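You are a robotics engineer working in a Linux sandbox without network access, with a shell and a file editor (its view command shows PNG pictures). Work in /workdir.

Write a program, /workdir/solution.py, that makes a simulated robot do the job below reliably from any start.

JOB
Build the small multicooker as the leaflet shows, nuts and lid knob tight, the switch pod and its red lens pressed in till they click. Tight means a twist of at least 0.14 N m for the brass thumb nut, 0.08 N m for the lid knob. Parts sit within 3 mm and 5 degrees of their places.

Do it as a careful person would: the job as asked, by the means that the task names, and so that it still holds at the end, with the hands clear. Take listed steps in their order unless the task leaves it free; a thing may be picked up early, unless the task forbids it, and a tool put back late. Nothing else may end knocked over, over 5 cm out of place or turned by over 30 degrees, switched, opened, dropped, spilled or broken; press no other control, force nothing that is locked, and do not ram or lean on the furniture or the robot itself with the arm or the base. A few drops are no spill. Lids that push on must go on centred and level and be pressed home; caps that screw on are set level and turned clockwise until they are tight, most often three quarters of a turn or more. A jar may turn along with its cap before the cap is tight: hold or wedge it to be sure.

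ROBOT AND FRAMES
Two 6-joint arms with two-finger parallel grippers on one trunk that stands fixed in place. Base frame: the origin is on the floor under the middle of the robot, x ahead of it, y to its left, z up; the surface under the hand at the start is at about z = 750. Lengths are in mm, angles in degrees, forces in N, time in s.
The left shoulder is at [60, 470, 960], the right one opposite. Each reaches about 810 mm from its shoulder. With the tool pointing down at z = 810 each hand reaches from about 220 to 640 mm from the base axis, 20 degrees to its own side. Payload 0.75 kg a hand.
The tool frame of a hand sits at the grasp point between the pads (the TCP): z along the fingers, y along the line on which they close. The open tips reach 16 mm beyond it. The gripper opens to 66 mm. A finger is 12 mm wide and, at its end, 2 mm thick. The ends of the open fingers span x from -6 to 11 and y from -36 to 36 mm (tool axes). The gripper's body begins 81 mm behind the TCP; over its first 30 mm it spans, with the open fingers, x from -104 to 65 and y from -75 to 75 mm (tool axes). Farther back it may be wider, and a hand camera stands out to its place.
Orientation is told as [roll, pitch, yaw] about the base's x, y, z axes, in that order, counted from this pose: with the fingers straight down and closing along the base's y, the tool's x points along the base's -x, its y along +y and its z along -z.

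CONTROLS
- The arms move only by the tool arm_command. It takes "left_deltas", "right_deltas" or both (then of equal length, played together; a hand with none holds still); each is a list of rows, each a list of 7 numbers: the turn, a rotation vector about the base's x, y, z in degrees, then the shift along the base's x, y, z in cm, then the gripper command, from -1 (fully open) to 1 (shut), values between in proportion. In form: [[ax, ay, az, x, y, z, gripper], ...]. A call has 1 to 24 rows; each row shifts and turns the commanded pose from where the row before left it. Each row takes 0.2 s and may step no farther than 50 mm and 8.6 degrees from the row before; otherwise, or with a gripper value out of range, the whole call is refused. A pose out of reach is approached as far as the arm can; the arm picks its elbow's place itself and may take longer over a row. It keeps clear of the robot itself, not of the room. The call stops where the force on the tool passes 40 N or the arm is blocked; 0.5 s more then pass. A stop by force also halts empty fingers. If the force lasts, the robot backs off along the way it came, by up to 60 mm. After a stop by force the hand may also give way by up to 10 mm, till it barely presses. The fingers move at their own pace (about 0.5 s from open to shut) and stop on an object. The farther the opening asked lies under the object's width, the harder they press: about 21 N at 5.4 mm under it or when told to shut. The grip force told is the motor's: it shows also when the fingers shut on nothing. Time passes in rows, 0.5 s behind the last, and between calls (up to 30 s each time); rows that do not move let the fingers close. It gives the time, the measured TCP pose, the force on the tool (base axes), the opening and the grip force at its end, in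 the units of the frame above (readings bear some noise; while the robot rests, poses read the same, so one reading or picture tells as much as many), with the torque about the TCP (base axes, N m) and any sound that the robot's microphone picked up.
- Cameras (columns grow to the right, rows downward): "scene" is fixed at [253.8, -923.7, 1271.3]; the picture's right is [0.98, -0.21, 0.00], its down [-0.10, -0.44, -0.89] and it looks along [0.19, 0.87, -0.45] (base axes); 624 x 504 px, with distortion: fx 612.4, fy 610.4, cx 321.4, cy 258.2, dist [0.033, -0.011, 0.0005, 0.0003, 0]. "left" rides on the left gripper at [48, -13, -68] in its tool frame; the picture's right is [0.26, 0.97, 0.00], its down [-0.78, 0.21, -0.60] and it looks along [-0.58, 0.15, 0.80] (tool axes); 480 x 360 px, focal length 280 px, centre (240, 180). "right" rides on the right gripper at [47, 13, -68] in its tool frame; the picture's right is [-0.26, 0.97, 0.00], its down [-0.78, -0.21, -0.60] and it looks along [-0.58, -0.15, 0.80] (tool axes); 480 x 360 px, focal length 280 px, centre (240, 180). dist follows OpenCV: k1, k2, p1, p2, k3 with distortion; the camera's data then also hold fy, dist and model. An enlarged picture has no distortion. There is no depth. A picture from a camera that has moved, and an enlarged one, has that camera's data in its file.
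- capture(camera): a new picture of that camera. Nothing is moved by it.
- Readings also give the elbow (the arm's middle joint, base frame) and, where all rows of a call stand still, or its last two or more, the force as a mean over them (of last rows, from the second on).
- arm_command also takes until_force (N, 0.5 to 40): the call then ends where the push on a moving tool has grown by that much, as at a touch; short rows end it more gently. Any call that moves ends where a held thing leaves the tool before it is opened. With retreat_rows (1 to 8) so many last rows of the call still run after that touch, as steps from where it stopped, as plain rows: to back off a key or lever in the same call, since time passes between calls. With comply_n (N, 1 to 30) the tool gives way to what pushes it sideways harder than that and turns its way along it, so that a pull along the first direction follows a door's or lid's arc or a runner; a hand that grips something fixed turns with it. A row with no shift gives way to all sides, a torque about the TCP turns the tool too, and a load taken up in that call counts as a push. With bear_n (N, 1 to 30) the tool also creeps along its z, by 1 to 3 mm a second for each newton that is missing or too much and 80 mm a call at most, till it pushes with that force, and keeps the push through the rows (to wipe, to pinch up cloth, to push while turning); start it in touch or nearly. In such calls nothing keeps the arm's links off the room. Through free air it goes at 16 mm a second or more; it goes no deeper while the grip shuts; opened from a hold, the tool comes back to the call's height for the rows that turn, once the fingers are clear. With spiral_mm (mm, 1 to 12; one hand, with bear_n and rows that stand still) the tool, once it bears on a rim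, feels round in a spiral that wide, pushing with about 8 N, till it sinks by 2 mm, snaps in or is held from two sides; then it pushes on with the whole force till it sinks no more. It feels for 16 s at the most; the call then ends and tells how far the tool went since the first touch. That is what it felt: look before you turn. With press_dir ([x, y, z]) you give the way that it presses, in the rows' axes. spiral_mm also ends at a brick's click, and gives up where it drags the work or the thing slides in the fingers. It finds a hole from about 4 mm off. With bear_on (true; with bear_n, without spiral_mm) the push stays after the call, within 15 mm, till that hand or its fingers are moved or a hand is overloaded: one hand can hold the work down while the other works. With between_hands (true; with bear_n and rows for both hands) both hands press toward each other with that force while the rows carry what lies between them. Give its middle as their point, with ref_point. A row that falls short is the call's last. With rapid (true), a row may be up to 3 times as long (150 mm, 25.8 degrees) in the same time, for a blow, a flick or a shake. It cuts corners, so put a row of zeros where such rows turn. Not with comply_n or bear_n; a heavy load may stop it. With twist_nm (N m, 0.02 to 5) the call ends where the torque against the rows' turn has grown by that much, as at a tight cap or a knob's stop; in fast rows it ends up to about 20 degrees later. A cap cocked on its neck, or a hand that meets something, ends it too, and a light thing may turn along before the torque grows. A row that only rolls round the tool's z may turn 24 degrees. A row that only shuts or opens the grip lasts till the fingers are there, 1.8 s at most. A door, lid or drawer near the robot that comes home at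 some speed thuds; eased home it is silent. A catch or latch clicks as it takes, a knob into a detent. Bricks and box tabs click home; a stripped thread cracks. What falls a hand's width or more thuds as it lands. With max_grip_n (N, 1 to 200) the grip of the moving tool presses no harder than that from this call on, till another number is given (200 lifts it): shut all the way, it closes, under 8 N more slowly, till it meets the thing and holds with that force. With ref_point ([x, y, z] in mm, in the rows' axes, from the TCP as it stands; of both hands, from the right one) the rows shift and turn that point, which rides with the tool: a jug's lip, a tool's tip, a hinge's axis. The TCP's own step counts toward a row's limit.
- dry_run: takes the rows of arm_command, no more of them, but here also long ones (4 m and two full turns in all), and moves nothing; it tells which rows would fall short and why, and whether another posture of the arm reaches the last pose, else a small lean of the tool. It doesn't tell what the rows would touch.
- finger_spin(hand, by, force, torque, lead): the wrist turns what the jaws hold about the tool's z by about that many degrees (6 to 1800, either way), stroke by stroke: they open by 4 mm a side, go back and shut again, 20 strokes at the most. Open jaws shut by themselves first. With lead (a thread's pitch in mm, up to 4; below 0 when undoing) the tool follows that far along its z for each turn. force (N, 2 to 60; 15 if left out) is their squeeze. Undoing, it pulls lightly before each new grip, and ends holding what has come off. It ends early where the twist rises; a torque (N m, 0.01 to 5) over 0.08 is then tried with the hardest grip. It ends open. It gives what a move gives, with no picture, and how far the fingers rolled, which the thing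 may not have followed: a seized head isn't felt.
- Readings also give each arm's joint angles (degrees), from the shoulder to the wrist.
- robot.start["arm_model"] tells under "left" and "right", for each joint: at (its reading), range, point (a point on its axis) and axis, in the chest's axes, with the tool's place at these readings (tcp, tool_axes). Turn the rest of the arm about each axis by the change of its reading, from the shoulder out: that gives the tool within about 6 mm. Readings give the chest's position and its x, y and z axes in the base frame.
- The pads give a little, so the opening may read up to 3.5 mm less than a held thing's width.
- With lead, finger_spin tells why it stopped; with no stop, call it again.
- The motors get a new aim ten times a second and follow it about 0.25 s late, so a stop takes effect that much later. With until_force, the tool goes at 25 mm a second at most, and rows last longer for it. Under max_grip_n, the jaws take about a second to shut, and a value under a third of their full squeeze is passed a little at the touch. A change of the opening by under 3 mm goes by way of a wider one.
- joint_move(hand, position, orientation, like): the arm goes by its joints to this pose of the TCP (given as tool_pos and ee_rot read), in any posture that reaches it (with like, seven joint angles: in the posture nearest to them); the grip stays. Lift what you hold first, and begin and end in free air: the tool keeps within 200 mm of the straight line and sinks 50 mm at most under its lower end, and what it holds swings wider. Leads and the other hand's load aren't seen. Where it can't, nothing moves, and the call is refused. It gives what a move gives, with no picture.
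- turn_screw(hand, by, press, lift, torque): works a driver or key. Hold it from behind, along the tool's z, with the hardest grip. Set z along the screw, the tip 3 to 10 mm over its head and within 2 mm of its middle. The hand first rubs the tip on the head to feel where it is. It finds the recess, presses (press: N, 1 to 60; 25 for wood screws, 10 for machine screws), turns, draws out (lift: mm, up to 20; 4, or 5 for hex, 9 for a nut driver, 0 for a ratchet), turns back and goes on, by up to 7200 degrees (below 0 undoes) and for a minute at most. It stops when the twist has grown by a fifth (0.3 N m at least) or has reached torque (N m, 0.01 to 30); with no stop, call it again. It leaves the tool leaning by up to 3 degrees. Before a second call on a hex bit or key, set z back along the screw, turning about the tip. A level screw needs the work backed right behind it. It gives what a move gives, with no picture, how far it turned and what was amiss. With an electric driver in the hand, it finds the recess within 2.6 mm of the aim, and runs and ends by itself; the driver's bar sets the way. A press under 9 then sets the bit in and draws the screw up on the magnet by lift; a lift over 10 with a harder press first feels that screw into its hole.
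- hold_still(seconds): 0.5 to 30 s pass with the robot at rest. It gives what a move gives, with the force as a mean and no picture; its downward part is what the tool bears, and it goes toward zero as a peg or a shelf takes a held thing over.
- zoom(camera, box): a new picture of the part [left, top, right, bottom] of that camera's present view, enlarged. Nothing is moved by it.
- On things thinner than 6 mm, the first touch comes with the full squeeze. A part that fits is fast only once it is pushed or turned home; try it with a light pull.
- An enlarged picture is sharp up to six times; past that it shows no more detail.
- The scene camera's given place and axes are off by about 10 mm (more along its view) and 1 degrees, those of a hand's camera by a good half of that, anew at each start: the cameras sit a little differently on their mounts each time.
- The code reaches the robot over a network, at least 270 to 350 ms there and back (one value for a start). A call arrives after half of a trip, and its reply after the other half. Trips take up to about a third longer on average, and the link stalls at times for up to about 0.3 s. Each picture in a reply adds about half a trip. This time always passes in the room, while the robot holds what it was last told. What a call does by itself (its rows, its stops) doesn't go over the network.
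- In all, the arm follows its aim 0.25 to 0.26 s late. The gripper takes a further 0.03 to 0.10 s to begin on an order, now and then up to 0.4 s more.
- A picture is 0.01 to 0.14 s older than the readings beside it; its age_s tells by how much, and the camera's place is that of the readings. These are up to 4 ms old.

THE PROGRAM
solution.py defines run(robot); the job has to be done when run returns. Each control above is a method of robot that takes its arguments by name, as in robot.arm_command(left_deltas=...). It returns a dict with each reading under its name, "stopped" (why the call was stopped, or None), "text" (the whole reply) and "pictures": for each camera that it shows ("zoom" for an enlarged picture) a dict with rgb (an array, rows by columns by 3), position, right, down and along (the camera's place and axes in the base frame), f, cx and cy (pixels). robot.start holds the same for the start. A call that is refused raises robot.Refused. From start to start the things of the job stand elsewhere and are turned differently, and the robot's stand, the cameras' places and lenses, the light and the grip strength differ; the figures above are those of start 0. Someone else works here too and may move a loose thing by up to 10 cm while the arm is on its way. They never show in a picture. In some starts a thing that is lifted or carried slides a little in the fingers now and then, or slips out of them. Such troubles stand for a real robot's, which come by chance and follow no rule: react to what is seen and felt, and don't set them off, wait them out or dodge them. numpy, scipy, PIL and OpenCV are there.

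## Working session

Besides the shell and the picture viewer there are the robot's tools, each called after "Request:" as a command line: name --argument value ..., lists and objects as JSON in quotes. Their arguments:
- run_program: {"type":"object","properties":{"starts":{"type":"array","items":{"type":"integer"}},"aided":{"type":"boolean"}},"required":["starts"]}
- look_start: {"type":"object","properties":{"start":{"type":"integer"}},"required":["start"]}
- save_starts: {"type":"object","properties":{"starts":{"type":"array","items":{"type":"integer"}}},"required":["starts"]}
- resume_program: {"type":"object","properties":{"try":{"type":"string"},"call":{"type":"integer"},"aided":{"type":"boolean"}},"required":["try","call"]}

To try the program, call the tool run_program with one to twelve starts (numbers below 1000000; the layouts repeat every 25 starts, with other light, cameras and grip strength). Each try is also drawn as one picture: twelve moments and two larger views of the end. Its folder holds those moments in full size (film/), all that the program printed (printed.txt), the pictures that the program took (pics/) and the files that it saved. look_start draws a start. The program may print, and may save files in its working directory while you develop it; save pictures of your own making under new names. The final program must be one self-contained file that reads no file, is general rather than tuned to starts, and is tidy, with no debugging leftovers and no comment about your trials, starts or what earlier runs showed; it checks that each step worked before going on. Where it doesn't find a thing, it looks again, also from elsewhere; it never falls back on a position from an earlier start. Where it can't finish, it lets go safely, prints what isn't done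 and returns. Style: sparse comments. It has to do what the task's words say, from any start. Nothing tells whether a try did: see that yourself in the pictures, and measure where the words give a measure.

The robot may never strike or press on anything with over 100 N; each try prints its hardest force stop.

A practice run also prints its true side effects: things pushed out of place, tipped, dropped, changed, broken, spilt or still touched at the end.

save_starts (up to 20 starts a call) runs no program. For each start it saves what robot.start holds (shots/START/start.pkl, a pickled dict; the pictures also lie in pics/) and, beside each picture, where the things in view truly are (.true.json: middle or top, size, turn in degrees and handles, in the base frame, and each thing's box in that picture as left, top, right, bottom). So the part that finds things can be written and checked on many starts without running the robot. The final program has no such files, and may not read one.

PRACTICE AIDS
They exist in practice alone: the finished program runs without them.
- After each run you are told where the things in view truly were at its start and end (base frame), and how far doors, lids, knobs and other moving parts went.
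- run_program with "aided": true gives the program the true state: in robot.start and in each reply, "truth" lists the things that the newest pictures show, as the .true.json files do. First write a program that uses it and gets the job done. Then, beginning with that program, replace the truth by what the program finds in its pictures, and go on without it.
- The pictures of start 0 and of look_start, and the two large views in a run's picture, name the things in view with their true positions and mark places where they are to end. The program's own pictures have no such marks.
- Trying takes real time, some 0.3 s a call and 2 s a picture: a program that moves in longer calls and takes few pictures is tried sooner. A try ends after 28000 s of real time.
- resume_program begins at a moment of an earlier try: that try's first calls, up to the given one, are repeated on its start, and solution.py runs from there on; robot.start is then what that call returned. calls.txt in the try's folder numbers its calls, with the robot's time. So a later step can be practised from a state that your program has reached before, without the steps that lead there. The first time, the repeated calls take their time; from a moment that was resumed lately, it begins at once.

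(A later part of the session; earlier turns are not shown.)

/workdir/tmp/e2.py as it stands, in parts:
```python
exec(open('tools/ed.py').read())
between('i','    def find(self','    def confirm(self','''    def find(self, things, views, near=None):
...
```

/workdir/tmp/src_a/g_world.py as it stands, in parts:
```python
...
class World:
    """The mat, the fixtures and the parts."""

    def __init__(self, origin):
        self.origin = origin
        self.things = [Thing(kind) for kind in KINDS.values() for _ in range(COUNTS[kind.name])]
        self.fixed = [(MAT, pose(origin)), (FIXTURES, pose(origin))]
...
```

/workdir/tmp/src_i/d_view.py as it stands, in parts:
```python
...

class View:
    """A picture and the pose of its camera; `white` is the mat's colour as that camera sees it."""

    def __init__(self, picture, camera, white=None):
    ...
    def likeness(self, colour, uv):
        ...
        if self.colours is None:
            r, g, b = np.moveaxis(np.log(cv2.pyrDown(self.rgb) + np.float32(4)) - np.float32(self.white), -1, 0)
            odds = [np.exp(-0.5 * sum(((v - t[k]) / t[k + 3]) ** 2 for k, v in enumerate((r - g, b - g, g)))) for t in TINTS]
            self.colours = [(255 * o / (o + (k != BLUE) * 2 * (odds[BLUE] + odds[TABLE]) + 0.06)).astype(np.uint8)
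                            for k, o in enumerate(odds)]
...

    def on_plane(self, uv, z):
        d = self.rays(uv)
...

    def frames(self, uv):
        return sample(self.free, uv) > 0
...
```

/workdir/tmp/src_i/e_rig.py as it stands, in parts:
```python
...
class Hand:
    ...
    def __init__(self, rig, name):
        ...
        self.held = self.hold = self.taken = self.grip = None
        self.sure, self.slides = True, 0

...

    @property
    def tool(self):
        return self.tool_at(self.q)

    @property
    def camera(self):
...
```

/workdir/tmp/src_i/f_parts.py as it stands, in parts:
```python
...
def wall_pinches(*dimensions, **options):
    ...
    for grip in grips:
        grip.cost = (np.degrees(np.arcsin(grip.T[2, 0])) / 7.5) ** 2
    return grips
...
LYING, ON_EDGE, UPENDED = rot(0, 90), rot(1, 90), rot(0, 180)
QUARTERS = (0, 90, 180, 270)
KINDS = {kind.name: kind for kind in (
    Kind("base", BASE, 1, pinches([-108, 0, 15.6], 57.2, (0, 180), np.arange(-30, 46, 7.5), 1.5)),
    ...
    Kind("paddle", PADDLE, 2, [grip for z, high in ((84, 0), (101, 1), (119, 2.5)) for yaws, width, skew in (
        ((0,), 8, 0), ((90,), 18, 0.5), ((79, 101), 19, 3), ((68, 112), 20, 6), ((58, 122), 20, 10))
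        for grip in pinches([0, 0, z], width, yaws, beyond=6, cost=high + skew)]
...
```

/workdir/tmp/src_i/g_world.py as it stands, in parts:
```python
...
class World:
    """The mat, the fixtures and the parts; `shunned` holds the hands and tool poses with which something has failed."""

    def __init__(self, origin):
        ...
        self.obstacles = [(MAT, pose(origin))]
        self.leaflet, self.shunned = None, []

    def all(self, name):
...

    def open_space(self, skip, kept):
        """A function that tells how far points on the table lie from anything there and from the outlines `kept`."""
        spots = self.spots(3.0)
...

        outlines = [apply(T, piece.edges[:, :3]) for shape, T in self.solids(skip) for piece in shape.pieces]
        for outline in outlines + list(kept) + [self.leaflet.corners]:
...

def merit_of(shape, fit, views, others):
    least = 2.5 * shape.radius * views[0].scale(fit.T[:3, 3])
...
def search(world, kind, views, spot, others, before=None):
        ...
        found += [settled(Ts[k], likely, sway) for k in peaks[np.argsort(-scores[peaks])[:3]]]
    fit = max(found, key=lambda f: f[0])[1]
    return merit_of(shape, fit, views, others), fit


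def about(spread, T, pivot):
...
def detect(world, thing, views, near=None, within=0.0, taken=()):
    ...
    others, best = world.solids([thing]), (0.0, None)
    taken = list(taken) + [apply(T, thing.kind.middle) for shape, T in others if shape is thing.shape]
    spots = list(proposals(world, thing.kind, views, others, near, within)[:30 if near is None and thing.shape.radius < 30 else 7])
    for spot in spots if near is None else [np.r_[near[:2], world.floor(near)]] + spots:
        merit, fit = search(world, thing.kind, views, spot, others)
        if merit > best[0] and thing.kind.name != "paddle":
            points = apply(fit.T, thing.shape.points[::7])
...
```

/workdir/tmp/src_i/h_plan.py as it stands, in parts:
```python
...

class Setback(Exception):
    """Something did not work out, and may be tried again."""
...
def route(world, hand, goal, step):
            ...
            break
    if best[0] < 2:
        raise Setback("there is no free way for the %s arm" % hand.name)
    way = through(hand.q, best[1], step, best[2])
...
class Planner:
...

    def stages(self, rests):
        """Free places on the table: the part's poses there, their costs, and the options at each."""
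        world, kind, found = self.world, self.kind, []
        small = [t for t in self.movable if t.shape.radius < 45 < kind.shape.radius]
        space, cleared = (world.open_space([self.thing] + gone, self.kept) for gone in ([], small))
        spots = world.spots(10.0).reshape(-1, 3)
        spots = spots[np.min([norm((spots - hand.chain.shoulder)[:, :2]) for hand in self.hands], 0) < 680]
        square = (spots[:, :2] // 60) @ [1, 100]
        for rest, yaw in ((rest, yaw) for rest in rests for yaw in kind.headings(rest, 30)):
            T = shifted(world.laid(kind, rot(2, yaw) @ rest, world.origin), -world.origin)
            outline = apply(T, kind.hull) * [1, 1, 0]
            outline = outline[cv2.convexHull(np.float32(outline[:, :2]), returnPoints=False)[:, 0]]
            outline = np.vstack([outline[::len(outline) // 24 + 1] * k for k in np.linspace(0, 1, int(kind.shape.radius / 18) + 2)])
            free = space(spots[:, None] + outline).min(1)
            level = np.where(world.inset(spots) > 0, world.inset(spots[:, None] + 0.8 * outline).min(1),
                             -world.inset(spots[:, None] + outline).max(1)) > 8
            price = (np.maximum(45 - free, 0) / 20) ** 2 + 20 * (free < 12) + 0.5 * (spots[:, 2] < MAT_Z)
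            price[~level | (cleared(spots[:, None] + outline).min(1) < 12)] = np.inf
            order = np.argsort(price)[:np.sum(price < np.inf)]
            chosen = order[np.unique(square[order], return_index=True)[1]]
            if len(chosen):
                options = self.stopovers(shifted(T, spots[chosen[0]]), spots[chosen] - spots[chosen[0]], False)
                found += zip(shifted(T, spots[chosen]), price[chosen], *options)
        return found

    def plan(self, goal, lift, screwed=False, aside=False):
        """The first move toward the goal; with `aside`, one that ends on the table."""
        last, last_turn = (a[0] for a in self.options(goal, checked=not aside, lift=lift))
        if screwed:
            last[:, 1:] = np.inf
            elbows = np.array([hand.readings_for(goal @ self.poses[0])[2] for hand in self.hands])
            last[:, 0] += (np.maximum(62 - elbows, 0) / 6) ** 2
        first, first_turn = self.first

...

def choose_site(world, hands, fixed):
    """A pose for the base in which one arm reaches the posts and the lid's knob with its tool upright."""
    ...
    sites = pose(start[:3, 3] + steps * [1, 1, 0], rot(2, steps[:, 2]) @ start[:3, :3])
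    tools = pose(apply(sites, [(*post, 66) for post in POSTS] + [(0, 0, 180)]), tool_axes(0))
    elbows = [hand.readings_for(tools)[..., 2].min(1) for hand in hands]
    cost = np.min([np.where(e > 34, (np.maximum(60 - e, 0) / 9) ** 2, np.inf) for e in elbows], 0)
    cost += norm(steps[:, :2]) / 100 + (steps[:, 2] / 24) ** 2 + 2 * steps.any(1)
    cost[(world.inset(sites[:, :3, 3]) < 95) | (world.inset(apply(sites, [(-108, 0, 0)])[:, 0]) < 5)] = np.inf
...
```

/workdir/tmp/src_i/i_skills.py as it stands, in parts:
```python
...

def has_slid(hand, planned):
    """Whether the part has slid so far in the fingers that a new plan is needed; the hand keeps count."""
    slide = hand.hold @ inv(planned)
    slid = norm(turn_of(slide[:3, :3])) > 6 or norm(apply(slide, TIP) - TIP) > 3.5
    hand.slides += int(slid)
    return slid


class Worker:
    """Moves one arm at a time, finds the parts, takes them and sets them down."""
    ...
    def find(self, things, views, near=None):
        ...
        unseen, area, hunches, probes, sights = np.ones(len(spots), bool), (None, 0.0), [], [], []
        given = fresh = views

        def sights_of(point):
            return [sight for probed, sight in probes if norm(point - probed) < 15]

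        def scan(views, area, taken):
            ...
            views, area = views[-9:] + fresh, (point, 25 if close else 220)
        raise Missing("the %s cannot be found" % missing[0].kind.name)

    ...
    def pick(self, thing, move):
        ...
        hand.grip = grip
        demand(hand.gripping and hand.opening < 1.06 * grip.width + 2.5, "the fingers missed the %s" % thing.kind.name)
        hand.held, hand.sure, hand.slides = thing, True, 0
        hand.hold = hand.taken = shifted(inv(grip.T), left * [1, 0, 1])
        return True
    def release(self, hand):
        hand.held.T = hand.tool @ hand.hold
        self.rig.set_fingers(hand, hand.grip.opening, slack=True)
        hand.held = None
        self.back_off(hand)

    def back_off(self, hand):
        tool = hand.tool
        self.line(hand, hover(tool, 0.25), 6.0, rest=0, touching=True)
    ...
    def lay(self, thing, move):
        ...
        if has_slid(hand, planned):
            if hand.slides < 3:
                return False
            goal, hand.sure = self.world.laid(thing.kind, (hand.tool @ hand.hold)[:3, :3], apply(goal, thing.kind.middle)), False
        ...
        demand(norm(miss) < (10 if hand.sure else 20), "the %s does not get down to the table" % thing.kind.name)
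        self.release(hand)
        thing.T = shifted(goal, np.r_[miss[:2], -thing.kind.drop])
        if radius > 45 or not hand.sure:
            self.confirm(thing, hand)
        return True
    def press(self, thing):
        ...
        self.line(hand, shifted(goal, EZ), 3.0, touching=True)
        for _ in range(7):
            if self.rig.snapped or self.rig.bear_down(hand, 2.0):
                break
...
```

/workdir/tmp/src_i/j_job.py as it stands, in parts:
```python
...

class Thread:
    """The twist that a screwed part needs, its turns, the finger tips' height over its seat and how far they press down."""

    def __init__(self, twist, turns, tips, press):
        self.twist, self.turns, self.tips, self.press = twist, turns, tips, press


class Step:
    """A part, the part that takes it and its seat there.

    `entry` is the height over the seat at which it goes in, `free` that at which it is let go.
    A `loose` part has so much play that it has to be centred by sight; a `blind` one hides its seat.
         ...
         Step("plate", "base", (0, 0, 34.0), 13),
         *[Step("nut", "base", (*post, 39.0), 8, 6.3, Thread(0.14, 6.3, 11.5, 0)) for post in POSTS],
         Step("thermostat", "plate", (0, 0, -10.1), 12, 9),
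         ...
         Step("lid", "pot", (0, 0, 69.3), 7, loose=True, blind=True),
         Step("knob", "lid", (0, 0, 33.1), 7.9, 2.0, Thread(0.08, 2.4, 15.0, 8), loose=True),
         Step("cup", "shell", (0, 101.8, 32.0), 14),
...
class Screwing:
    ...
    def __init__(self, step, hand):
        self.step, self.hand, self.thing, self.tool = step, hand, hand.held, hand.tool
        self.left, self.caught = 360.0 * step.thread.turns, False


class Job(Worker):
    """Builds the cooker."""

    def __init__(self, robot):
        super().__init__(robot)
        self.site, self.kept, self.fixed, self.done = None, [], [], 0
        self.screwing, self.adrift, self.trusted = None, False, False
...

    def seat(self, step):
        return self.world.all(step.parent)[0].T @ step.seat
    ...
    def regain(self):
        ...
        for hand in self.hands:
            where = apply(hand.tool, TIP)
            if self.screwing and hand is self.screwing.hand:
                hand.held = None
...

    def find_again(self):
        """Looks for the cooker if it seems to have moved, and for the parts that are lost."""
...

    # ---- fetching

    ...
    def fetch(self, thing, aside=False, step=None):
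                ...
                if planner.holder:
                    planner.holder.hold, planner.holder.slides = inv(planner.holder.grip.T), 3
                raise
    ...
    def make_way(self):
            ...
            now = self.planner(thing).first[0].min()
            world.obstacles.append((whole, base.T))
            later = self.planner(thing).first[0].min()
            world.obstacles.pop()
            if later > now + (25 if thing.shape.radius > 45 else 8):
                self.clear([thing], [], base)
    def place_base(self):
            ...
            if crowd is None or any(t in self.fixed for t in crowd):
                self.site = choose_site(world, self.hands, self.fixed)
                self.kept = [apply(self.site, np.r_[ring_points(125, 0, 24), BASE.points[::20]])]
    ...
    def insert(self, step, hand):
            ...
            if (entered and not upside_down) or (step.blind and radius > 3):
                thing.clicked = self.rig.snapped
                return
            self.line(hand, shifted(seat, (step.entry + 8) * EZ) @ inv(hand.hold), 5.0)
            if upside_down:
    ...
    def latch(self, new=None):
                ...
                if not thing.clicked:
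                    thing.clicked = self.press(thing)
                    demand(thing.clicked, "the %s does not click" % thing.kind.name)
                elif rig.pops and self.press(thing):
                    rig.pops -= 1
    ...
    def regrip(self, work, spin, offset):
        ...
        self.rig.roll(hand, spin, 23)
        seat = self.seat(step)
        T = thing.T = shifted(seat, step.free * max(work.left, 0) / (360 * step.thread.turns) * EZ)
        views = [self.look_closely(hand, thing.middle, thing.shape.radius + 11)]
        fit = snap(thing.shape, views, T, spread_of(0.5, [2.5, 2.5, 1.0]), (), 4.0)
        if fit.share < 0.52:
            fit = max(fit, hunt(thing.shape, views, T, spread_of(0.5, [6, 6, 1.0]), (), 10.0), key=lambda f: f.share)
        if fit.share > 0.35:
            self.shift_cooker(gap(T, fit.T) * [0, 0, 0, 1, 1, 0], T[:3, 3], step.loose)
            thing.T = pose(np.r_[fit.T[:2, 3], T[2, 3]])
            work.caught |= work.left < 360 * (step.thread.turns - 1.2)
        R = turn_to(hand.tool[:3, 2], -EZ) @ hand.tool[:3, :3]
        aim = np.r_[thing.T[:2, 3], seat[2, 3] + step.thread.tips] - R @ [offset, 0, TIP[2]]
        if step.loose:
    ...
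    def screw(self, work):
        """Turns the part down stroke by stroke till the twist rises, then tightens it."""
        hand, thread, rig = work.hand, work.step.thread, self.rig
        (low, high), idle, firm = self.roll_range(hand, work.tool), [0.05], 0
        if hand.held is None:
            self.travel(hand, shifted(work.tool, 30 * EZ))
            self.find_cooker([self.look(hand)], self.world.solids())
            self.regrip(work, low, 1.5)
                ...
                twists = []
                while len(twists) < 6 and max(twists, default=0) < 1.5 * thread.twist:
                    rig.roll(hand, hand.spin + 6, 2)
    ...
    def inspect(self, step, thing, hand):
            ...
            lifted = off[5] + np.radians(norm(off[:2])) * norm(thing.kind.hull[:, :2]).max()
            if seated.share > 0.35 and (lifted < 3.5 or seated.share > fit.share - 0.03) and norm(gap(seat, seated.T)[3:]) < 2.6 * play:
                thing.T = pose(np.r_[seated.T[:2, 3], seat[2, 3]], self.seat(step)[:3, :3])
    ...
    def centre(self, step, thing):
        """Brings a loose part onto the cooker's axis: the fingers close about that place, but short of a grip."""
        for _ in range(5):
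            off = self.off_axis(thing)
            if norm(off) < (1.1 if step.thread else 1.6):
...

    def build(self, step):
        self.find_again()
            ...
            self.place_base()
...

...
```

```bash
cd /workdir && cat > tmp/e1.py <<'EOF'
exec(open('tools/ed.py').read())
# --- 1: screwing
between('j','class Thread:','class Step:','''class Thread:
    """The twist that a screwed part needs, its turns, and how far the fingers press down on it.

    The finger tips are `tips` over its seat as they tighten it, and `clear` over it as they roll back.
    """

    def __init__(self, twist, turns, press, tips, clear):
        self.twist, self.turns, self.press, self.tips, self.clear = twist, turns, press, tips, clear


''')
sub('j','Thread(0.14, 6.3, 11.5, 0)','Thread(0.14, 6.3, 0, 11.5, 17.5)')
sub('j','Thread(0.08, 2.4, 15.0, 8)','Thread(0.08, 2.4, 8, 15.0, 0.0)')
sub('j','''        self.rig.set_fingers(hand, hand.grip.opening, slack=True)
        hand.held = None
        self.rig.roll(hand, spin, 23)
        seat = self.seat(step)
        T = thing.T = shifted(seat, step.free * max(work.left, 0) / (360 * step.thread.turns) * EZ)
''','''        seat = self.seat(step)
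        self.rig.set_fingers(hand, hand.grip.opening, slack=True)
        hand.held = None
        for _ in range(3 * int(abs(spin - hand.spin) > 8)):
            short = seat[2, 3] + step.thread.clear - apply(hand.tool, TIP)[2]
            if short > 2.5:
                self.line(hand, shifted(hand.tool, short * EZ), 8.0)
        self.rig.roll(hand, spin, 23)
        T = thing.T = shifted(seat, work.proud * EZ)
''')
sub('j','seat[2, 3] + step.thread.tips] - R','seat[2, 3] + step.thread.tips + 0.7 * work.proud] - R')
sub('j','''        self.left, self.caught = 360.0 * step.thread.turns, False
''','''        self.left, self.caught = 360.0 * step.thread.turns, False

    @property
    def proud(self):
        """How high the part still stands over its seat."""
        return self.step.free * max(self.left, 0) / (360 * self.step.thread.turns)
''')
sub('j','''        hand, thread, rig = work.hand, work.step.thread, self.rig
        (low, high), idle, firm = self.roll_range(hand, work.tool), [0.05], 0
        if hand.held is None:
            self.travel(hand, shifted(work.tool, 30 * EZ))
''','''        hand, thread, rig, seat = work.hand, work.step.thread, self.rig, self.seat(work.step)
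        tool = shifted(work.tool, (seat - work.tool)[:3, 3] * [1, 1, 0])
        (low, high), idle, firm = self.roll_range(hand, tool), [0.05], 0
        if hand.held is None:
            work.thing.T = shifted(seat, work.proud * EZ)
            self.travel(hand, shifted(tool, 22 * EZ))
''')
sub('j','< 1.5 * thread.twist','< 1.35 * thread.twist')
between('j','    def find_again(self):','    # ---- fetching','''    @contextlib.contextmanager
    def as_a_whole(self):
        """Lets all that is built count as one part, the base."""
        world, base, things = self.world, self.base, self.world.things
        whole = Thing(Kind("base", self.cooker(True), 1, base.kind.candidates), base.T)
        world.things = [whole] + [t for t in things if not (t.built or (self.screwing and t is self.screwing.thing))]
        try:
            yield whole
        finally:
            world.things, self.adrift = things, whole.T is None
            if not self.adrift:
                self.shift_cooker(gap(base.T, whole.T), base.T[:3, 3])

    def find_again(self):
        """Looks for the cooker if it seems to have moved, and for the parts that are lost."""
        world, base = self.world, self.base
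        if self.adrift:
            with self.as_a_whole() as whole, world.barring(whole.shape, base.T):
                self.find([whole], [], base.T[:3, 3])
            self.trusted, base.built = True, self.done > 0
        for thing in world.things:
            if thing.T is None and not (self.screwing and thing is self.screwing.thing):
                self.find([thing], [], thing.last)

''')
sub('j','''            world.obstacles.append((whole, base.T))
            later = self.planner(thing).first[0].min()
            world.obstacles.pop()
''','''            with world.barring(whole, base.T):
                later = self.planner(thing).first[0].min()
''')
sub('j','self.site = choose_site(world, self.hands, self.fixed)','self.site = choose_site(world, self.screwers, self.fixed)')
sub('j','''    def seat(self, step):''','''    @property
    def screwers(self):
        return [self.screwing.hand] if self.screwing else self.hands

    def seat(self, step):''')
sub('j','''            self.place_base()
        self.fixed = []
        if step.name == "shell" and not any(hand.held for hand in self.hands):
            self.make_way()
''','''            self.place_base()
        elif not any(hand.held for hand in self.hands):
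            self.prepare(step)
        self.fixed = []
''')
sub('j','''    def build(self, step):''','''    def prepare(self, step):
        """Slides the cooker back if it has crept out of reach, and clears the room about it before the shell goes on."""
        self.fixed = []
        needed = {"nut": (*step.seat[:2, 3], NUT_TURNING), "shell": (0, 0, KNOB_TURNING), "knob": (0, 0, KNOB_TURNING)}.get(step.name)
        if needed and bend_at(self.screwers, self.base.T, [needed]) < (32 if step.name == "knob" else 40):
            with self.as_a_whole():
                self.place_base()
        if step.name == "shell":
            self.make_way()

    def build(self, step):''')
between('j','    def work(self):','    def withdraw(self):','''    def work(self):
        """Takes the steps in their order; of those that are alike, the farthest first."""
        if self.world is None:
            self.insist(self.survey)
        while self.steps:
            alike = [step for step in self.steps if step.name == self.steps[0].name]
            step = min(alike, key=lambda s: bend_at(self.hands, self.base.T, [s.seat[:3, 3]]))
            self.insist(self.build, step)
            self.steps.remove(step)
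            self.world.forget()
            if step.loose:
                self.insist(self.centre, step, self.world.all(step.name)[0])

''')
sub('j','self.site, self.kept, self.fixed, self.done = None, [], [], 0','self.site, self.kept, self.fixed, self.steps = None, [], [], list(STEPS)')
sub('j','self.trusted, base.built = True, self.done > 0','self.trusted, base.built = True, self.steps != STEPS')
sub('j','for step in STEPS[job.done:])','for step in job.steps)')
sub('h','''def choose_site(''','''def bend_at(hands, sites, points):
    """How far the better arm's elbow stays bent with the tool upright at these points of the base."""
    tools = pose(apply(sites, np.array(points)), tool_axes(0))
    return np.max([hand.readings_for(tools)[..., 2].min(-1) for hand in hands], 0)


def choose_site(''')
sub('h','''    tools = pose(apply(sites, [(*post, 66) for post in POSTS] + [(0, 0, 180)]), tool_axes(0))
    elbows = [hand.readings_for(tools)[..., 2].min(1) for hand in hands]
    cost = np.min([np.where(e > 34, (np.maximum(60 - e, 0) / 9) ** 2, np.inf) for e in elbows], 0)
''','''    bend = bend_at(hands, sites, [(*post, NUT_TURNING) for post in POSTS] + [(0, 0, KNOB_TURNING)])
    cost = np.where(bend > 34, (np.maximum(60 - bend, 0) / 9) ** 2, np.inf)
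''')
sub('h','''class Setback(Exception):''','''# The tool's heights over the mat as it turns a nut and the knob.
NUT_TURNING, KNOB_TURNING = 66.0, 180.0


class Setback(Exception):''')
# --- 2: ghosts
sub('g','''    """The mat, the fixtures and the parts; `shunned` holds the hands and tool poses with which something has failed."""
''','''    """The mat, the fixtures and the parts.

    `shunned` holds the hands and tool poses with which something has failed, `misses` the places where a grip found nothing.
    """
''')
sub('g','''        self.leaflet, self.shunned = None, []
''','''        self.leaflet, self.shunned, self.misses = None, [], []

    def forget(self):
        self.shunned, self.misses = [], []

    @contextlib.contextmanager
    def barring(self, shape, T):
        """Keeps the hands away from this shape for a while."""
        self.obstacles.append((shape, T))
        try:
            yield
        finally:
            self.obstacles.pop()

    def decoys(self):
        """Places that merely look like a small part: the loose plate's lugs, and where the fingers keep missing one."""
        lugs = [apply(t.T, (*post, 5)) for t in self.all("plate") if t.T is not None and not t.built for post in POSTS]
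        return lugs + [point for point in self.misses if np.sum(norm(np.array(self.misses) - point) < 6) > 2]
''')
sub('i','''        demand(hand.gripping and hand.opening < 1.06 * grip.width + 2.5, "the fingers missed the %s" % thing.kind.name)
        hand.held, hand.sure, hand.slides = thing, True, 0
''','''        if not (hand.gripping and hand.opening < 1.06 * grip.width + 2.5):
            self.world.misses += [thing.middle] * int(thing.shape.radius < 30)
            if any(norm(point - thing.middle) < 6 for point in self.world.decoys()):
                thing.lose(thing.middle)
            raise Setback("the fingers missed the %s" % thing.kind.name)
        hand.held, hand.sure, hand.mishaps = thing, True, 0
''')
sub('i','''        raise Missing("the %s cannot''','''        world.forget()
        raise Missing("the %s cannot''')
sub('g','''    taken = list(taken) + [apply(T, thing.kind.middle) for shape, T in others if shape is thing.shape]
    spots = list(proposals(world, thing.kind, views, others, near, within)[:30 if near is None and thing.shape.radius < 30 else 7])
''','''    taken = [*taken, *world.decoys(), *(apply(T, thing.kind.middle) for shape, T in others if shape is thing.shape)]
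    count = 7 if thing.shape.radius > 30 or 0 < within < 50 else 30 if near is None else 20
    spots = list(proposals(world, thing.kind, views, others, near, within)[:count])
''')
sub('g','''        if merit > best[0] and thing.kind.name != "paddle":''','''        if merit > best[0] and not (thing.kind.name == "paddle" and fit.T[2, 2] > 0.9):''')
# --- 3: mishaps
between('i','def has_slid(','class Worker','''def has_slid(hand, planned):
    """Whether the part has slid so far in the fingers that a new plan is needed."""
    slide = hand.hold @ inv(planned)
    turn, shift = (10, 9) if hand.held.shape.radius > 80 else (6, 3.5)
    return norm(turn_of(slide[:3, :3])) > turn or norm(apply(slide, TIP) - TIP) > shift


''')
sub('i','''            if hand.slides < 3:
''','''            hand.mishaps += 1
            if hand.mishaps < 3:
''')
sub('e','self.sure, self.slides = True, 0','self.sure, self.mishaps = True, 0')
sub('j','planner.holder.slides','planner.holder.mishaps')
sub('j','hand.slides < 3','hand.mishaps < 3')
sub('j','''            where = apply(hand.tool, TIP)
''','''            where, hand.mishaps = apply(hand.tool, TIP), hand.mishaps + 1
''')
sub('f','(np.degrees(np.arcsin(grip.T[2, 0])) / 7.5) ** 2','abs(np.degrees(np.arcsin(grip.T[2, 0])) / 7.5) ** 2.6')
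sub('h','''    if best[0] < 2:
''','''    if best[0] < min(2, world.room(arm_balls(hand, goal, balls), [hand.held]).min().clip(-2)):
''')
# --- 4: clicks
sub('j','''                thing.clicked = self.rig.snapped
                return
''','''                return
''')
sub('j','''        self.release(hand)
        self.latch(thing)
''','''        self.release(hand)
        thing.clicked = self.rig.snapped
        self.latch(thing)
''')
sub('j','''                    thing.clicked = self.press(thing)
                    demand(thing.clicked, "the %s does not click" % thing.kind.name)
''','''                    if not self.press(thing):
                        demand(self.inspect(step_of(thing.kind.name), thing, self.attempt[0]), "the %s does not click" % thing.kind.name)
                        if not self.press(thing):
                            print("The %s is on its seat, but was not heard to click." % thing.kind.name)
                    thing.clicked = True
''')
sub('i','''        for _ in range(7):
            if self.rig.snapped''','''        for _ in range(5):
            if self.rig.snapped''')
# --- 5: open boxes
sub('g','''def merit_of(''','''def mouth_checked(kind, fit, views, others):
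    """The fit itself, or that of an open box turned over if the lines in which the two differ speak for that."""
    if kind.name not in ("cup", "holder"):
        return fit
    same, turned = (snap(kind.shape, views, T, spread_of(1, 1), others, 1.0) for T in (fit.T, fit.T @ kind.over))
    least = 0.5 if kind.name == "holder" else 0.36
    telling = abs(turned.length - same.length) > 0.1 * same.length
    return turned if telling and (turned.share - least) * turned.length > (same.share - least) * same.length else fit


def merit_of(''')
sub('g','''    fit = max(found, key=lambda f: f[0])[1]
    return merit''','''    fit = max(found, key=lambda f: f[0])[1]
    if fit.share > 0.35:
        fit = mouth_checked(kind, fit, views, others)
    return merit''')
sub('j','''            if seated.share > 0.35 and (lifted < 3.5''','''            checked = mouth_checked(thing.kind, seated, views, others)
            if checked is not seated:
                thing.T = checked.T
            elif seated.share > 0.35 and (lifted < 3.5''')
sub('f','((90,), 18, 0.5)','((90,), 18, 1.5)')
# --- 7: searching
sub('d','''            r, g, b = np.moveaxis(np.log(cv2.pyrDown(self.rgb) + np.float32(4)) - np.float32(self.white), -1, 0)
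''','''            small = cv2.pyrDown(self.rgb)
            r, g, b = np.moveaxis(np.log(small + np.float32(4)) - np.float32(self.white), -1, 0)
''')
sub('d','''            self.colours = [(255''','''            odds[BRASS] += GLARE * (small[..., :2].min(2) > 245)
            self.colours = [(255''')
sub('d','''

class View:''','''GLARE = 0.08


class View:''')
between('d','    def on_plane(','    def frames(','')
sub('f','QUARTERS = (0, 90, 180, 270)\n','')
sub('i','''        given = fresh = views
''','''        given = fresh = views
        if views and near is not None:
            hunches.append((0.31, things[0].shape.radius, near + things[0].kind.middle))
            probes.append((hunches[0][2], unit(near - views[0].camera[:3, 3])))
''')
EOF
python tmp/e1.py && head -30 src/a_geom.py && grep -n "EX" src/*.py; grep -n "\.done\|\.slides" tools/*.py tmp/w3.py tmp/nonuts.py | cut -c1-150; cat tools/build.py
```

```text
"""Builds the small multicooker with two arms, guided by the hand cameras."""
import functools
import itertools
import re

import cv2
import numpy as np
from scipy.spatial import ConvexHull
from scipy.spatial.transform import Rotation

MAT_Z, TABLE_Z = 762.0, 750.0
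EX, EY, EZ = np.eye(3)


# ---------------------------------------------------------------- poses

def rot(axis, degrees):
    """Rotation matrices about x (0), y (1) or z (2), for one angle or an array of them."""
    a = np.radians(degrees)
    i, j = (axis + 1) % 3, (axis + 2) % 3
    R = np.zeros(np.shape(a) + (3, 3))
    R[..., axis, axis] = 1
    R[..., i, i] = R[..., j, j] = np.cos(a)
    R[..., j, i] = np.sin(a)
    R[..., i, j] = -np.sin(a)
    return R


def rotvec(degrees):
    return cv2.Rodrigues(np.radians(np.asarray(degrees, float)))[0]
src/a_geom.py:12:EX, EY, EZ = np.eye(3)
tools/dbg.py:26:    return dict(call=CALL[0],x=job.rig.cal.x,P=job.rig.cal.P,hands=[((h.aim,h.lessons),h.drift,h.width,job.white[h],W.things.index(h.h
tools/dbg.py:32:    job.site,job.kept,job.done=S['site'],S['kept'],S['done']; CALL[0]=S['call']
tools/dbg.py:54:hook(Job,'build',lambda s,r,c,st:say('built',st.name,truth_of(s,st)),lambda s,st:(save(s,st.name),s.done<STOP or quit_()))
tools/dbg.py:109:        _print('done',job.done,'calls',CALL[0],'t=%.0f cpu=%.0f wall=%.0f'%(NOW[0],_tm.process_time(),_tm.time()-T0))
tools/dbg.py:138:    out=[]; ref=truth_off(job,'shell',job.base.T@seat_in_base('shell')); ref=ref[0] if job.done>9 else 0
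tools/dbg.py:139:    for st in [None]+STEPS[:job.done]:
tools/tele.py:38:        try: j.build(st); j.done+=1
tmp/w3.py:6:    j.site,j.kept,j.done=S['site'],S['kept'],S['done']; return j
import sys,glob,base64
src=''.join(open(f).read() for f in sorted(glob.glob('/workdir/src/*.py')))
for extra in sys.argv[1:]:
    if extra.endswith('.pkl'): src+='\nRESUME=%r\n'%base64.b64encode(open(extra,'rb').read())
    elif '=' in extra: src+='\n'+extra+'\n'
    else: src+='\n\n'+open(extra).read()
open('/workdir/solution.py','w').write(src)
compile(src,'solution.py','exec'); print(len(src.splitlines()),'lines')
```

```bash
cd /workdir && cat > tmp/e2.py <<'EOF'
exec(open('tools/ed.py').read())
sub('a','import functools','import contextlib\nimport functools')
sub('a','EX, EY, EZ = np.eye(3)','EY, EZ = np.eye(3)[1:]')
sub('tools/dbg.py','def state(job):','''Job.done=property(lambda s:len(STEPS)-len(s.steps),lambda s,n:setattr(s,'steps',STEPS[n:]))
def state(job):''')
sub('tools/dbg.py','done=job.done,','done=job.done,steps=[STEPS.index(s) for s in job.steps],')
sub('tools/dbg.py',"; CALL[0]=S['call']","; CALL[0]=S['call']; job.steps=[STEPS[k] for k in S['steps']] if 'steps' in S else job.steps")
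sub('tools/tele.py','class Tele(Job):','''Job.done=property(lambda s:len(STEPS)-len(s.steps),lambda s,n:setattr(s,'steps',STEPS[n:]))
class Tele(Job):''')
EOF
python tmp/e2.py; python tools/build.py; python tmp/undef.py; cat tools/dev.py | head -60; cat tools/why.py; cat tmp/nonuts.py; for s in 24 108 109 103 104 106 110 120; do echo $s; grep -a 'PICK shell\|===== shell' runs/050_start$s/trace.txt | head -8; done
```

```text
2791 lines
unused fit_grid phase
unused begin cost
unused likeness r
unused likeness g
unused likeness b
unused field strength
unused support angle
unused track marks
unused __init__ model
unused __init__ chest
unused send first
unused grips free
unused best_views points
unused stances downhill
unused stances tilt
unused search settled
unused detect points
unused climb bent
unused blockers centres
unused genexpr z
unused bend_at tools
unused slide whole
unused slide g
unused wiggle sway
import sys,pickle,json,glob,os
sys.path.insert(0,'/workdir/tools')
for _f in sorted(glob.glob('/workdir/src/*.py')): exec(compile(open(_f).read(),_f,'exec'))
np.set_printoptions(suppress=True,precision=2,linewidth=200)
from mont import mont
from tr import truth
CH={'left':Chain(-1,[60,470,960]),'right':Chain(1,[60,-470,960])}
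def picq(h,p): return CH[h].inverse(pose(p['position'],Rotation.from_matrix(np.array([p['right'],p['down'],p['along']]).T).as_matrix())@inv(MOUNTS[h]))
exec(open('/workdir/tools/draw.py').read())
exec(open('/workdir/tools/tune.py').read())
exec(open('/workdir/tools/plot.py').read())
exec(open('/workdir/tools/sv.py').read())
exec(open('/workdir/tools/lg.py').read())
import sys; ARGS=sys.argv[1:]; __name__='x'
exec(open('/workdir/tools/tele.py').read())
np.set_printoptions(precision=1)
def load(tag):
    j=Tele(int(tag.split('_')[0])); Ts,j.site,j.kept=pickle.load(open(f'/workdir/tmp/fail{tag}.pkl','rb'))
    for t,(T,b) in zip(j.world.things,Ts): t.T,t.built=T,b
    return j
def why(j,t,T=None):
    W=j.world; T=t.T if T is None else T; p=Planner(W,j.hands,t,j.kept,[]); print(t.kind.name,apply(T,t.kind.middle),'tilt %.0f'%tilt_of(T),'d',[round(norm((T[:3,3]-h.chain.shoulder)[:2])) for h in j.hands],'front',W.leaflet.low[0].round(),'cost',p.options(T)[0].min())
    out=[]; tools=T@t.kind.alike[:,None]@p.poses
    for h in j.hands:
        ok=(strain(h,tools)<np.inf)&(tools[...,2,2]<.05)&(np.abs(tools[...,2,1])<.55)
        for a,g in zip(*np.nonzero(ok)):
            U=tools[a,g]; rooms=[W.room(arm_balls(h,P,p.balls[g]),[t]) for P in (U,hover(U,.25),hover(U,.6),hover(U),shifted(U,25*EZ))]; rooms=np.array(rooms); k=np.unravel_index(rooms.argmin(),rooms.shape)
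            out.append((rooms.min(),h,U,g,k))
    for r,h,U,g,k in sorted(out,key=lambda o:-o[0])[:4]:
        P=(U,hover(U,.25),hover(U,.6),hover(U),shifted(U,25*EZ))[k[0]]; b=arm_balls(h,P,p.balls[g])[k[1]]
        d={'table':b[2]-TABLE_Z,'leaflet':W.leaflet.distance(b[None,:3])[0],'mat':MAT.distance(b[None,:3]-W.origin)[0],'fix':FIXTURES.distance(b[None,:3]-W.origin)[0],'body':max(b[0]-140,b[2]-860)}; d.update({u.kind.name:u.shape.distance(apply(inv(u.T),b[None,:3]))[0] for u in W.things if u is not t})
        print('   room %.1f'%r,h.name,'tilt %.0f'%(180-tilt_of(U)),'elbow %.0f'%h.readings_for(U)[2],'hover ok',h.reaches(hover(U)),'stage',k[0],'ball',np.r_[p.balls[g],np.zeros((6,4))][k[1]],min(d,key=d.get))
if ARGS:
  for a in ARGS:
    tag,name=a.split(':'); j=load(tag)
    for t in j.world.all(name):
        if not t.built: why(j,t)
def dbg(tag,name,k=0):
    j=load(tag); t=[t for t in j.world.all(name) if not t.built][k]; st=STEPS[int(tag.split('_')[1])]; p=j.planner(t); g=shifted(j.seat(st),st.free*EZ)
    last=p.options(g,lift=st.entry-st.free+12)[0][0]
    print('--',tag,name,t.middle,'first',p.first[0].min(1),'last',last.min(1))
    if p.first[0].min()>60: why(j,t)
    if last.min()>60: why(j,t,g)
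    lean=lambda c:sorted(set(int(round(np.degrees(np.arctan2(p.poses[g][0,2],-p.poses[g][2,2])))) for h,g in zip(*np.nonzero(c<np.inf))))
    print('  first leans',lean(p.first[0]),'\n  last',lean(last))
    for r in t.kind.rests:
        s=p.stages([r]); print('  rest',r[2].round(1),len(s),lean(np.min([x[2] for x in s],0)) if s else '')
    return j,t,p
_all=list(STEPS); del STEPS[5:8]
def step_of(name): return next(step for step in _all if step.name == name)
24
 553 ===== shell t=1062 cpu=58 wall=2398
 553 PICK shell left [545. 199. 806.] tilt 1 -> [381. 289. 762.] tilt 2
 567 PICK shell left [381. 290. 807.] tilt 23 -> seat tilt 23
 577 ===== shell t=1116 cpu=65 wall=2489
 583 ===== shell t=1128 cpu=68 wall=2513
 586 ===== shell t=1135 cpu=70 wall=2528
 595 PICK shell left [382. 291. 807.] tilt 23 -> seat tilt 23
 608 ===== shell t=1180 cpu=77 wall=2626
108
 532 ===== shell t=966 cpu=46 wall=2505
 532 PICK shell left [626. 256. 806.] tilt 1 -> [461. 120. 762.] tilt 2
 565 PICK shell right [459. 123. 807.] tilt 31 -> seat tilt 30
 575 ===== shell t=1056 cpu=56 wall=2670
 679 ===== shell t=1328 cpu=90 wall=3051
 769 ===== shell t=1568 cpu=123 wall=3367
 857 ===== shell t=1796 cpu=151 wall=3653
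109
 563 ===== shell t=988 cpu=47 wall=2277
 563 PICK shell left [701. 393. 806.] tilt 1 -> [475. 392. 762.] tilt 2
 577 PICK shell left [475. 392. 809.] tilt 46 -> seat tilt 45
 592 ===== shell t=1047 cpu=54 wall=2401
 597 ===== shell t=1057 cpu=56 wall=2445
 606 PICK shell left [470. 394. 806.] tilt 45 -> seat tilt 45
 613 ===== shell t=1089 cpu=61 wall=2504
 613 ===== shell t=1089 cpu=63 wall=2506
103
 564 ===== shell t=1021 cpu=52 wall=2414
 564 PICK shell left [528. 319. 806.] tilt 1 -> seat tilt 2
 579 ===== shell t=1046 cpu=55 wall=2460
104
 468 ===== shell t=882 cpu=61 wall=2318
 468 PICK shell left [524. 158. 805.] tilt 1 -> [311. 118. 762.] tilt 2
 485 PICK shell right [310. 119. 807.] tilt 2 -> seat tilt 2
106
 460 ===== shell t=846 cpu=44 wall=2183
 475 PICK shell left [509. 200. 806.] tilt 2 -> seat tilt 2
110
 507 ===== shell t=887 cpu=45 wall=2199
 507 PICK shell left [654. 388. 806.] tilt 2 -> seat tilt 2
120
 442 ===== shell t=831 cpu=38 wall=2108
 442 PICK shell left [552. 278. 804.] tilt 1 -> [404. 114. 762.] tilt 2
 459 PICK shell right [404. 114. 806.] tilt 15 -> seat tilt 15
```

```bash
cd /workdir && cat > tmp/t8.py <<'EOF'
import sys; A=sys.argv[1:]
exec(open('tmp/w3.py').read())
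ims=[]
for s,c in [(24,553),(108,532),(109,563),(120,442),(104,468)]:
    if A and str(s) not in A: continue
    j=from_run(0,'runs/050_start%d/state_%d.pkl'%(s,c)); t0=time.time(); ims.append(top(j.world,j.site,tag=str(s)))
    try: j.build(step_of('shell'))
    except Setback as e: print('FAIL',e)
    print(s,'base',j.base.T[:2,3],round(heading(j.base.T[:3,0])),j.out,'%.0fs'%(time.time()-t0))
cv2.imwrite('tmp/m.png',np.vstack(ims[:4])[...,::-1])
EOF
python tmp/t8.py; python -c "
import cv2;print(cv2.imread('/workdir/tmp/m.png').shape)"
```

```text
2.767069398044714 0.16393442622950818
[442.2 -71.2 762. ] [180.5  11.9   7.8]
['paddle:r(t40>49 e49>78)>[ 427. -373.]', 'spring:r(t38>38 e43>94)>[ 560. -481.]', 'spring:r(t0>0 e79>79)'] []
spring [622.7 -59.3 769.8] tilt 1 d [772, 697] front 674.0 cost 66.47153
   room -1.7 right tilt 38 elbow 43 hover ok True stage 0 ball [  8.1  24.8 -13.    7.5] fix
   room -2.6 right tilt 41 elbow 49 hover ok True stage 0 ball [  8.1  24.8 -13.    7.5] fix
   room -3.2 right tilt 45 elbow 40 hover ok True stage 0 ball [  8.1 -24.8 -13.    7.5] fix
   room -3.3 right tilt 38 elbow 46 hover ok True stage 0 ball [  8.1  24.8 -13.    7.5] fix
24 base [ 380.4 -128.8] -11 ['shell:l(t1>2 e79>86)>[471. 259.]', 'shell:l(t15>15 e71>33)'] 8s
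108 base [ 450.9 -152.2] -27 ['shell:l(t1>2 e58>64)>[461. 120.]', 'knob:r(t0>0 e94>105)>[ 461. -390.]', 'shell:r(t30>30 e33>91)'] 10s
109 base [ 469.5 -170.6] -30 ['shell:l(t1>2 e47>118)>[475. 392.]', 'shell:l(t45>45 e78>28)'] 7s
120 base [ 386.4 -133.9] -8 ['shell:l(t1>2 e43>95)>[404. 114.]', 'shell:r(t15>15 e37>93)'] 7s
104 base [ 339.2 -176.3] -1 ['shell:l(t1>2 e72>111)>[311. 118.]', 'shell:r(t2>2 e50>121)'] 5s
(1364, 715, 3)
```

View /workdir/tmp/m.png

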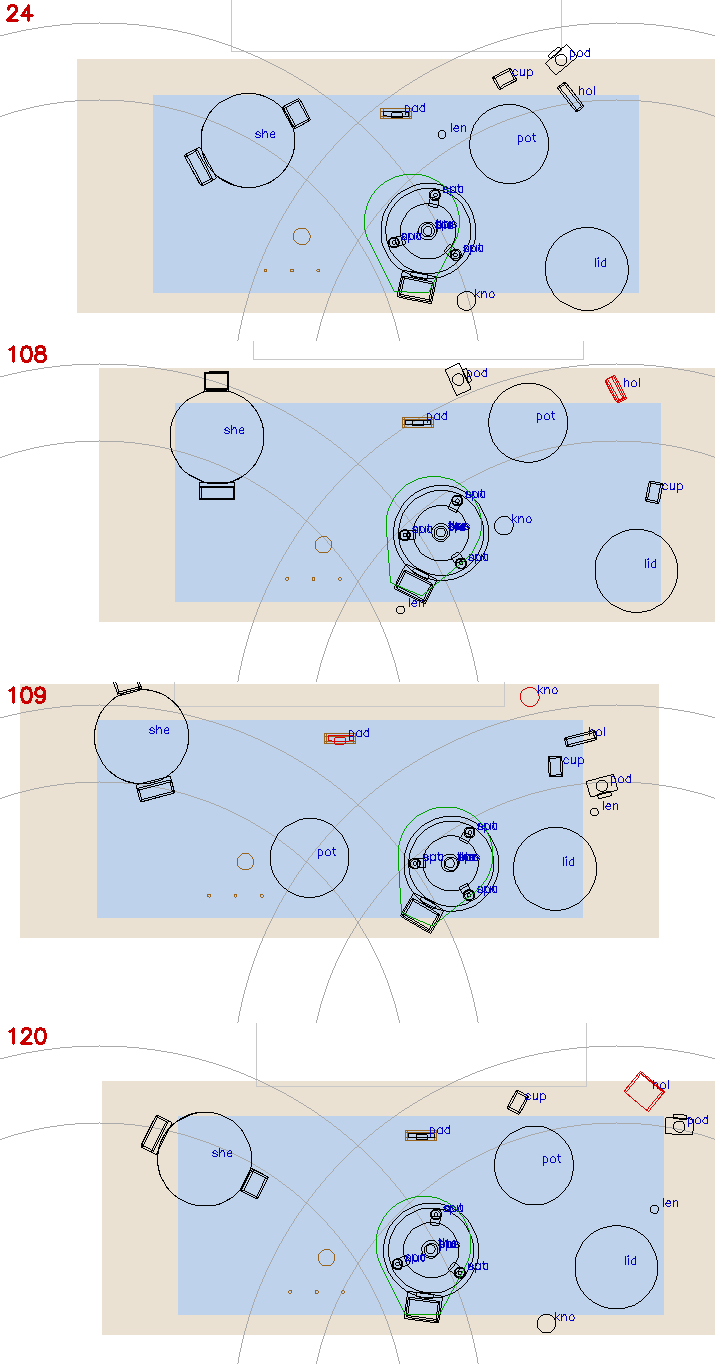

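```bash
cd /workdir && sed -i "s/^if __name__=='x':/if 0:/" tmp/w3.py && cat > tmp/e3.py <<'EOF'
exec(open('tools/ed.py').read())
sub('g','''    def open_space(self, skip, kept):
        """A function that tells how far points on the table lie from anything there and from the outlines `kept`."""''','''    def open_space(self, solids, kept=()):
        """A function that tells how far points on the table lie from the solids and from the outlines `kept`."""''')
sub('g','for shape, T in self.solids(skip) for piece in shape.pieces]','for shape, T in solids for piece in shape.pieces]')
between('h','    def stages(self, rests):','    def plan(self','''    def stages(self, rests):
        """Free places on the table: the part's poses there, their costs, and the options at each.

        The shell may stand round the mat's low fixtures.
        """
        world, kind, found, hollow = self.world, self.kind, [], self.kind.name == "shell"
        smaller = [t for t in self.movable if t.shape.radius < 45 < kind.shape.radius]
        larger = [t for t in self.movable if hollow and t.kind.name != "paddle"]
        spaces = [world.open_space(world.solids([self.thing] + gone)[1:], self.kept) for gone in ([], smaller, smaller + larger)]
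        off_fixtures = world.open_space(world.solids()[:1])
        spots = world.spots(10.0).reshape(-1, 3)
        reach = np.sort([norm((spots - hand.chain.shoulder)[:, :2]) for hand in self.hands], 0)
        spots, farther = spots[reach[0] < 680], reach[-1, reach[0] < 680]
        square = (spots[:, :2] // 60) @ [1, 100]
        for rest, yaw in ((rest, yaw) for rest in rests for yaw in kind.headings(rest, 30)):
            T = shifted(world.laid(kind, rot(2, yaw) @ rest, world.origin), -world.origin)
            outline = apply(T, kind.hull) * [1, 1, 0]
            outline = outline[cv2.convexHull(np.float32(outline[:, :2]), returnPoints=False)[:, 0]]
            outline = np.vstack([outline[::len(outline) // 24 + 1] * k for k in np.linspace(0, 1, int(kind.shape.radius / 18) + 2)])
            foot = ring_points(83, 0, 90) if hollow else outline
            free = np.minimum([space(spots[:, None] + outline).min(1) for space in spaces], off_fixtures(spots[:, None] + foot).min(1))
            level = np.where(world.inset(spots) > 0, world.inset(spots[:, None] + (0.5 if hollow else 0.8) * foot).min(1),
                             -world.inset(spots[:, None] + foot).max(1)) > 8
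            price = (np.maximum(45 - free[0], 0) / 20) ** 2 + 20 * np.sum(free < 12, 0) + 0.5 * (spots[:, 2] < MAT_Z)
            price[~level | (free[2] < 12)] = np.inf
            order = np.argsort(price + hollow * np.clip(farther, 620, 800) / 10)[:np.sum(price < np.inf)]
            chosen = order[np.unique(square[order], return_index=True)[1]]
            if len(chosen):
                options = self.stopovers(shifted(T, spots[chosen[0]]), spots[chosen] - spots[chosen[0]], False)
                found += zip(shifted(T, spots[chosen]), price[chosen], *options)
        return found

''')
EOF
python tmp/e3.py; python tmp/t8.py; python tmp/t7.py
```

```text
24 base [ 380.4 -128.8] -11 ['shell:l(t1>2 e84>71)>[331. 119.]', 'shell:r(t1>2 e44>107)'] 5s
108 base [ 450.9 -152.2] -27 ['shell:l(t1>2 e63>57)>[391.  70.]', 'knob:r(t0>0 e94>125)>[ 371. -370.]', 'shell:r(t2>2 e47>97)'] 5s
109 base [ 469.5 -170.6] -30 ['pot:r(t16>17 e36>67 sk9)>[ 665. -268.]', 'shell:l(t8>8 e49>48)>[435.  52.]', 'shell:r(t1>2 e47>96)'] 6s
120 base [ 386.4 -133.9] -8 ['shell:l(t2>2 e59>96)>[414.  94.]', 'shell:r(t8>8 e34>107)'] 7s
104 base [ 339.2 -176.3] -1 ['shell:l(t1>2 e81>81)>[291. 118.]', 'shell:r(t2>2 e53>88)'] 4s
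[-7.2 38.  83.  46.  73.1 61.3] [547.5 397.3 864. ]
True [ 508.  -101.9  881.2] [  58.2   66.9   23.   -27.1   52.  -145. ]
0.0 14.0
900 [(array([547., 397., 900.]), np.float64(14.0), array([-7., 35., 81., 45., 76., 65.])), (array([505., -98., 900.]), np.float64(-3.0), array([  58.,   63.,   27.,  -27.,   52., -145.])), (array([ 508., -102.,  899.]), np.float64(0.0), array([  58.,   68.,   18.,  -26.,   56., -147.]))]
940 [(array([547., 397., 940.]), np.float64(14.0), array([-7., 31., 79., 44., 81., 69.])), (array([502., -94., 940.]), np.float64(14.0), array([  58.,   61.,   24.,  -26.,   57., -148.])), (array([ 508., -102.,  899.]), np.float64(0.0), array([  58.,   68.,   18.,  -26.,   56., -147.]))]
980 [(array([547., 397., 980.]), np.float64(14.0), array([-7., 29., 75., 43., 85., 74.])), (array([496., -86., 980.]), np.float64(14.0), array([  58.,   56.,   25.,  -25.,   60., -149.])), (array([ 508., -102.,  898.]), np.float64(0.0), array([  58.,   68.,   19.,  -26.,   56., -147.]))]
1020 [(array([ 547.,  397., 1020.]), np.float64(14.0), array([-7., 27., 70., 43., 90., 79.])), (array([ 490.,  -78., 1020.]), np.float64(14.0), array([  59.,   55.,   20.,  -24.,   66., -152.])), (array([ 508., -102.,  896.]), np.float64(0.0), array([  58.,   67.,   19.,  -26.,   55., -147.]))]
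```

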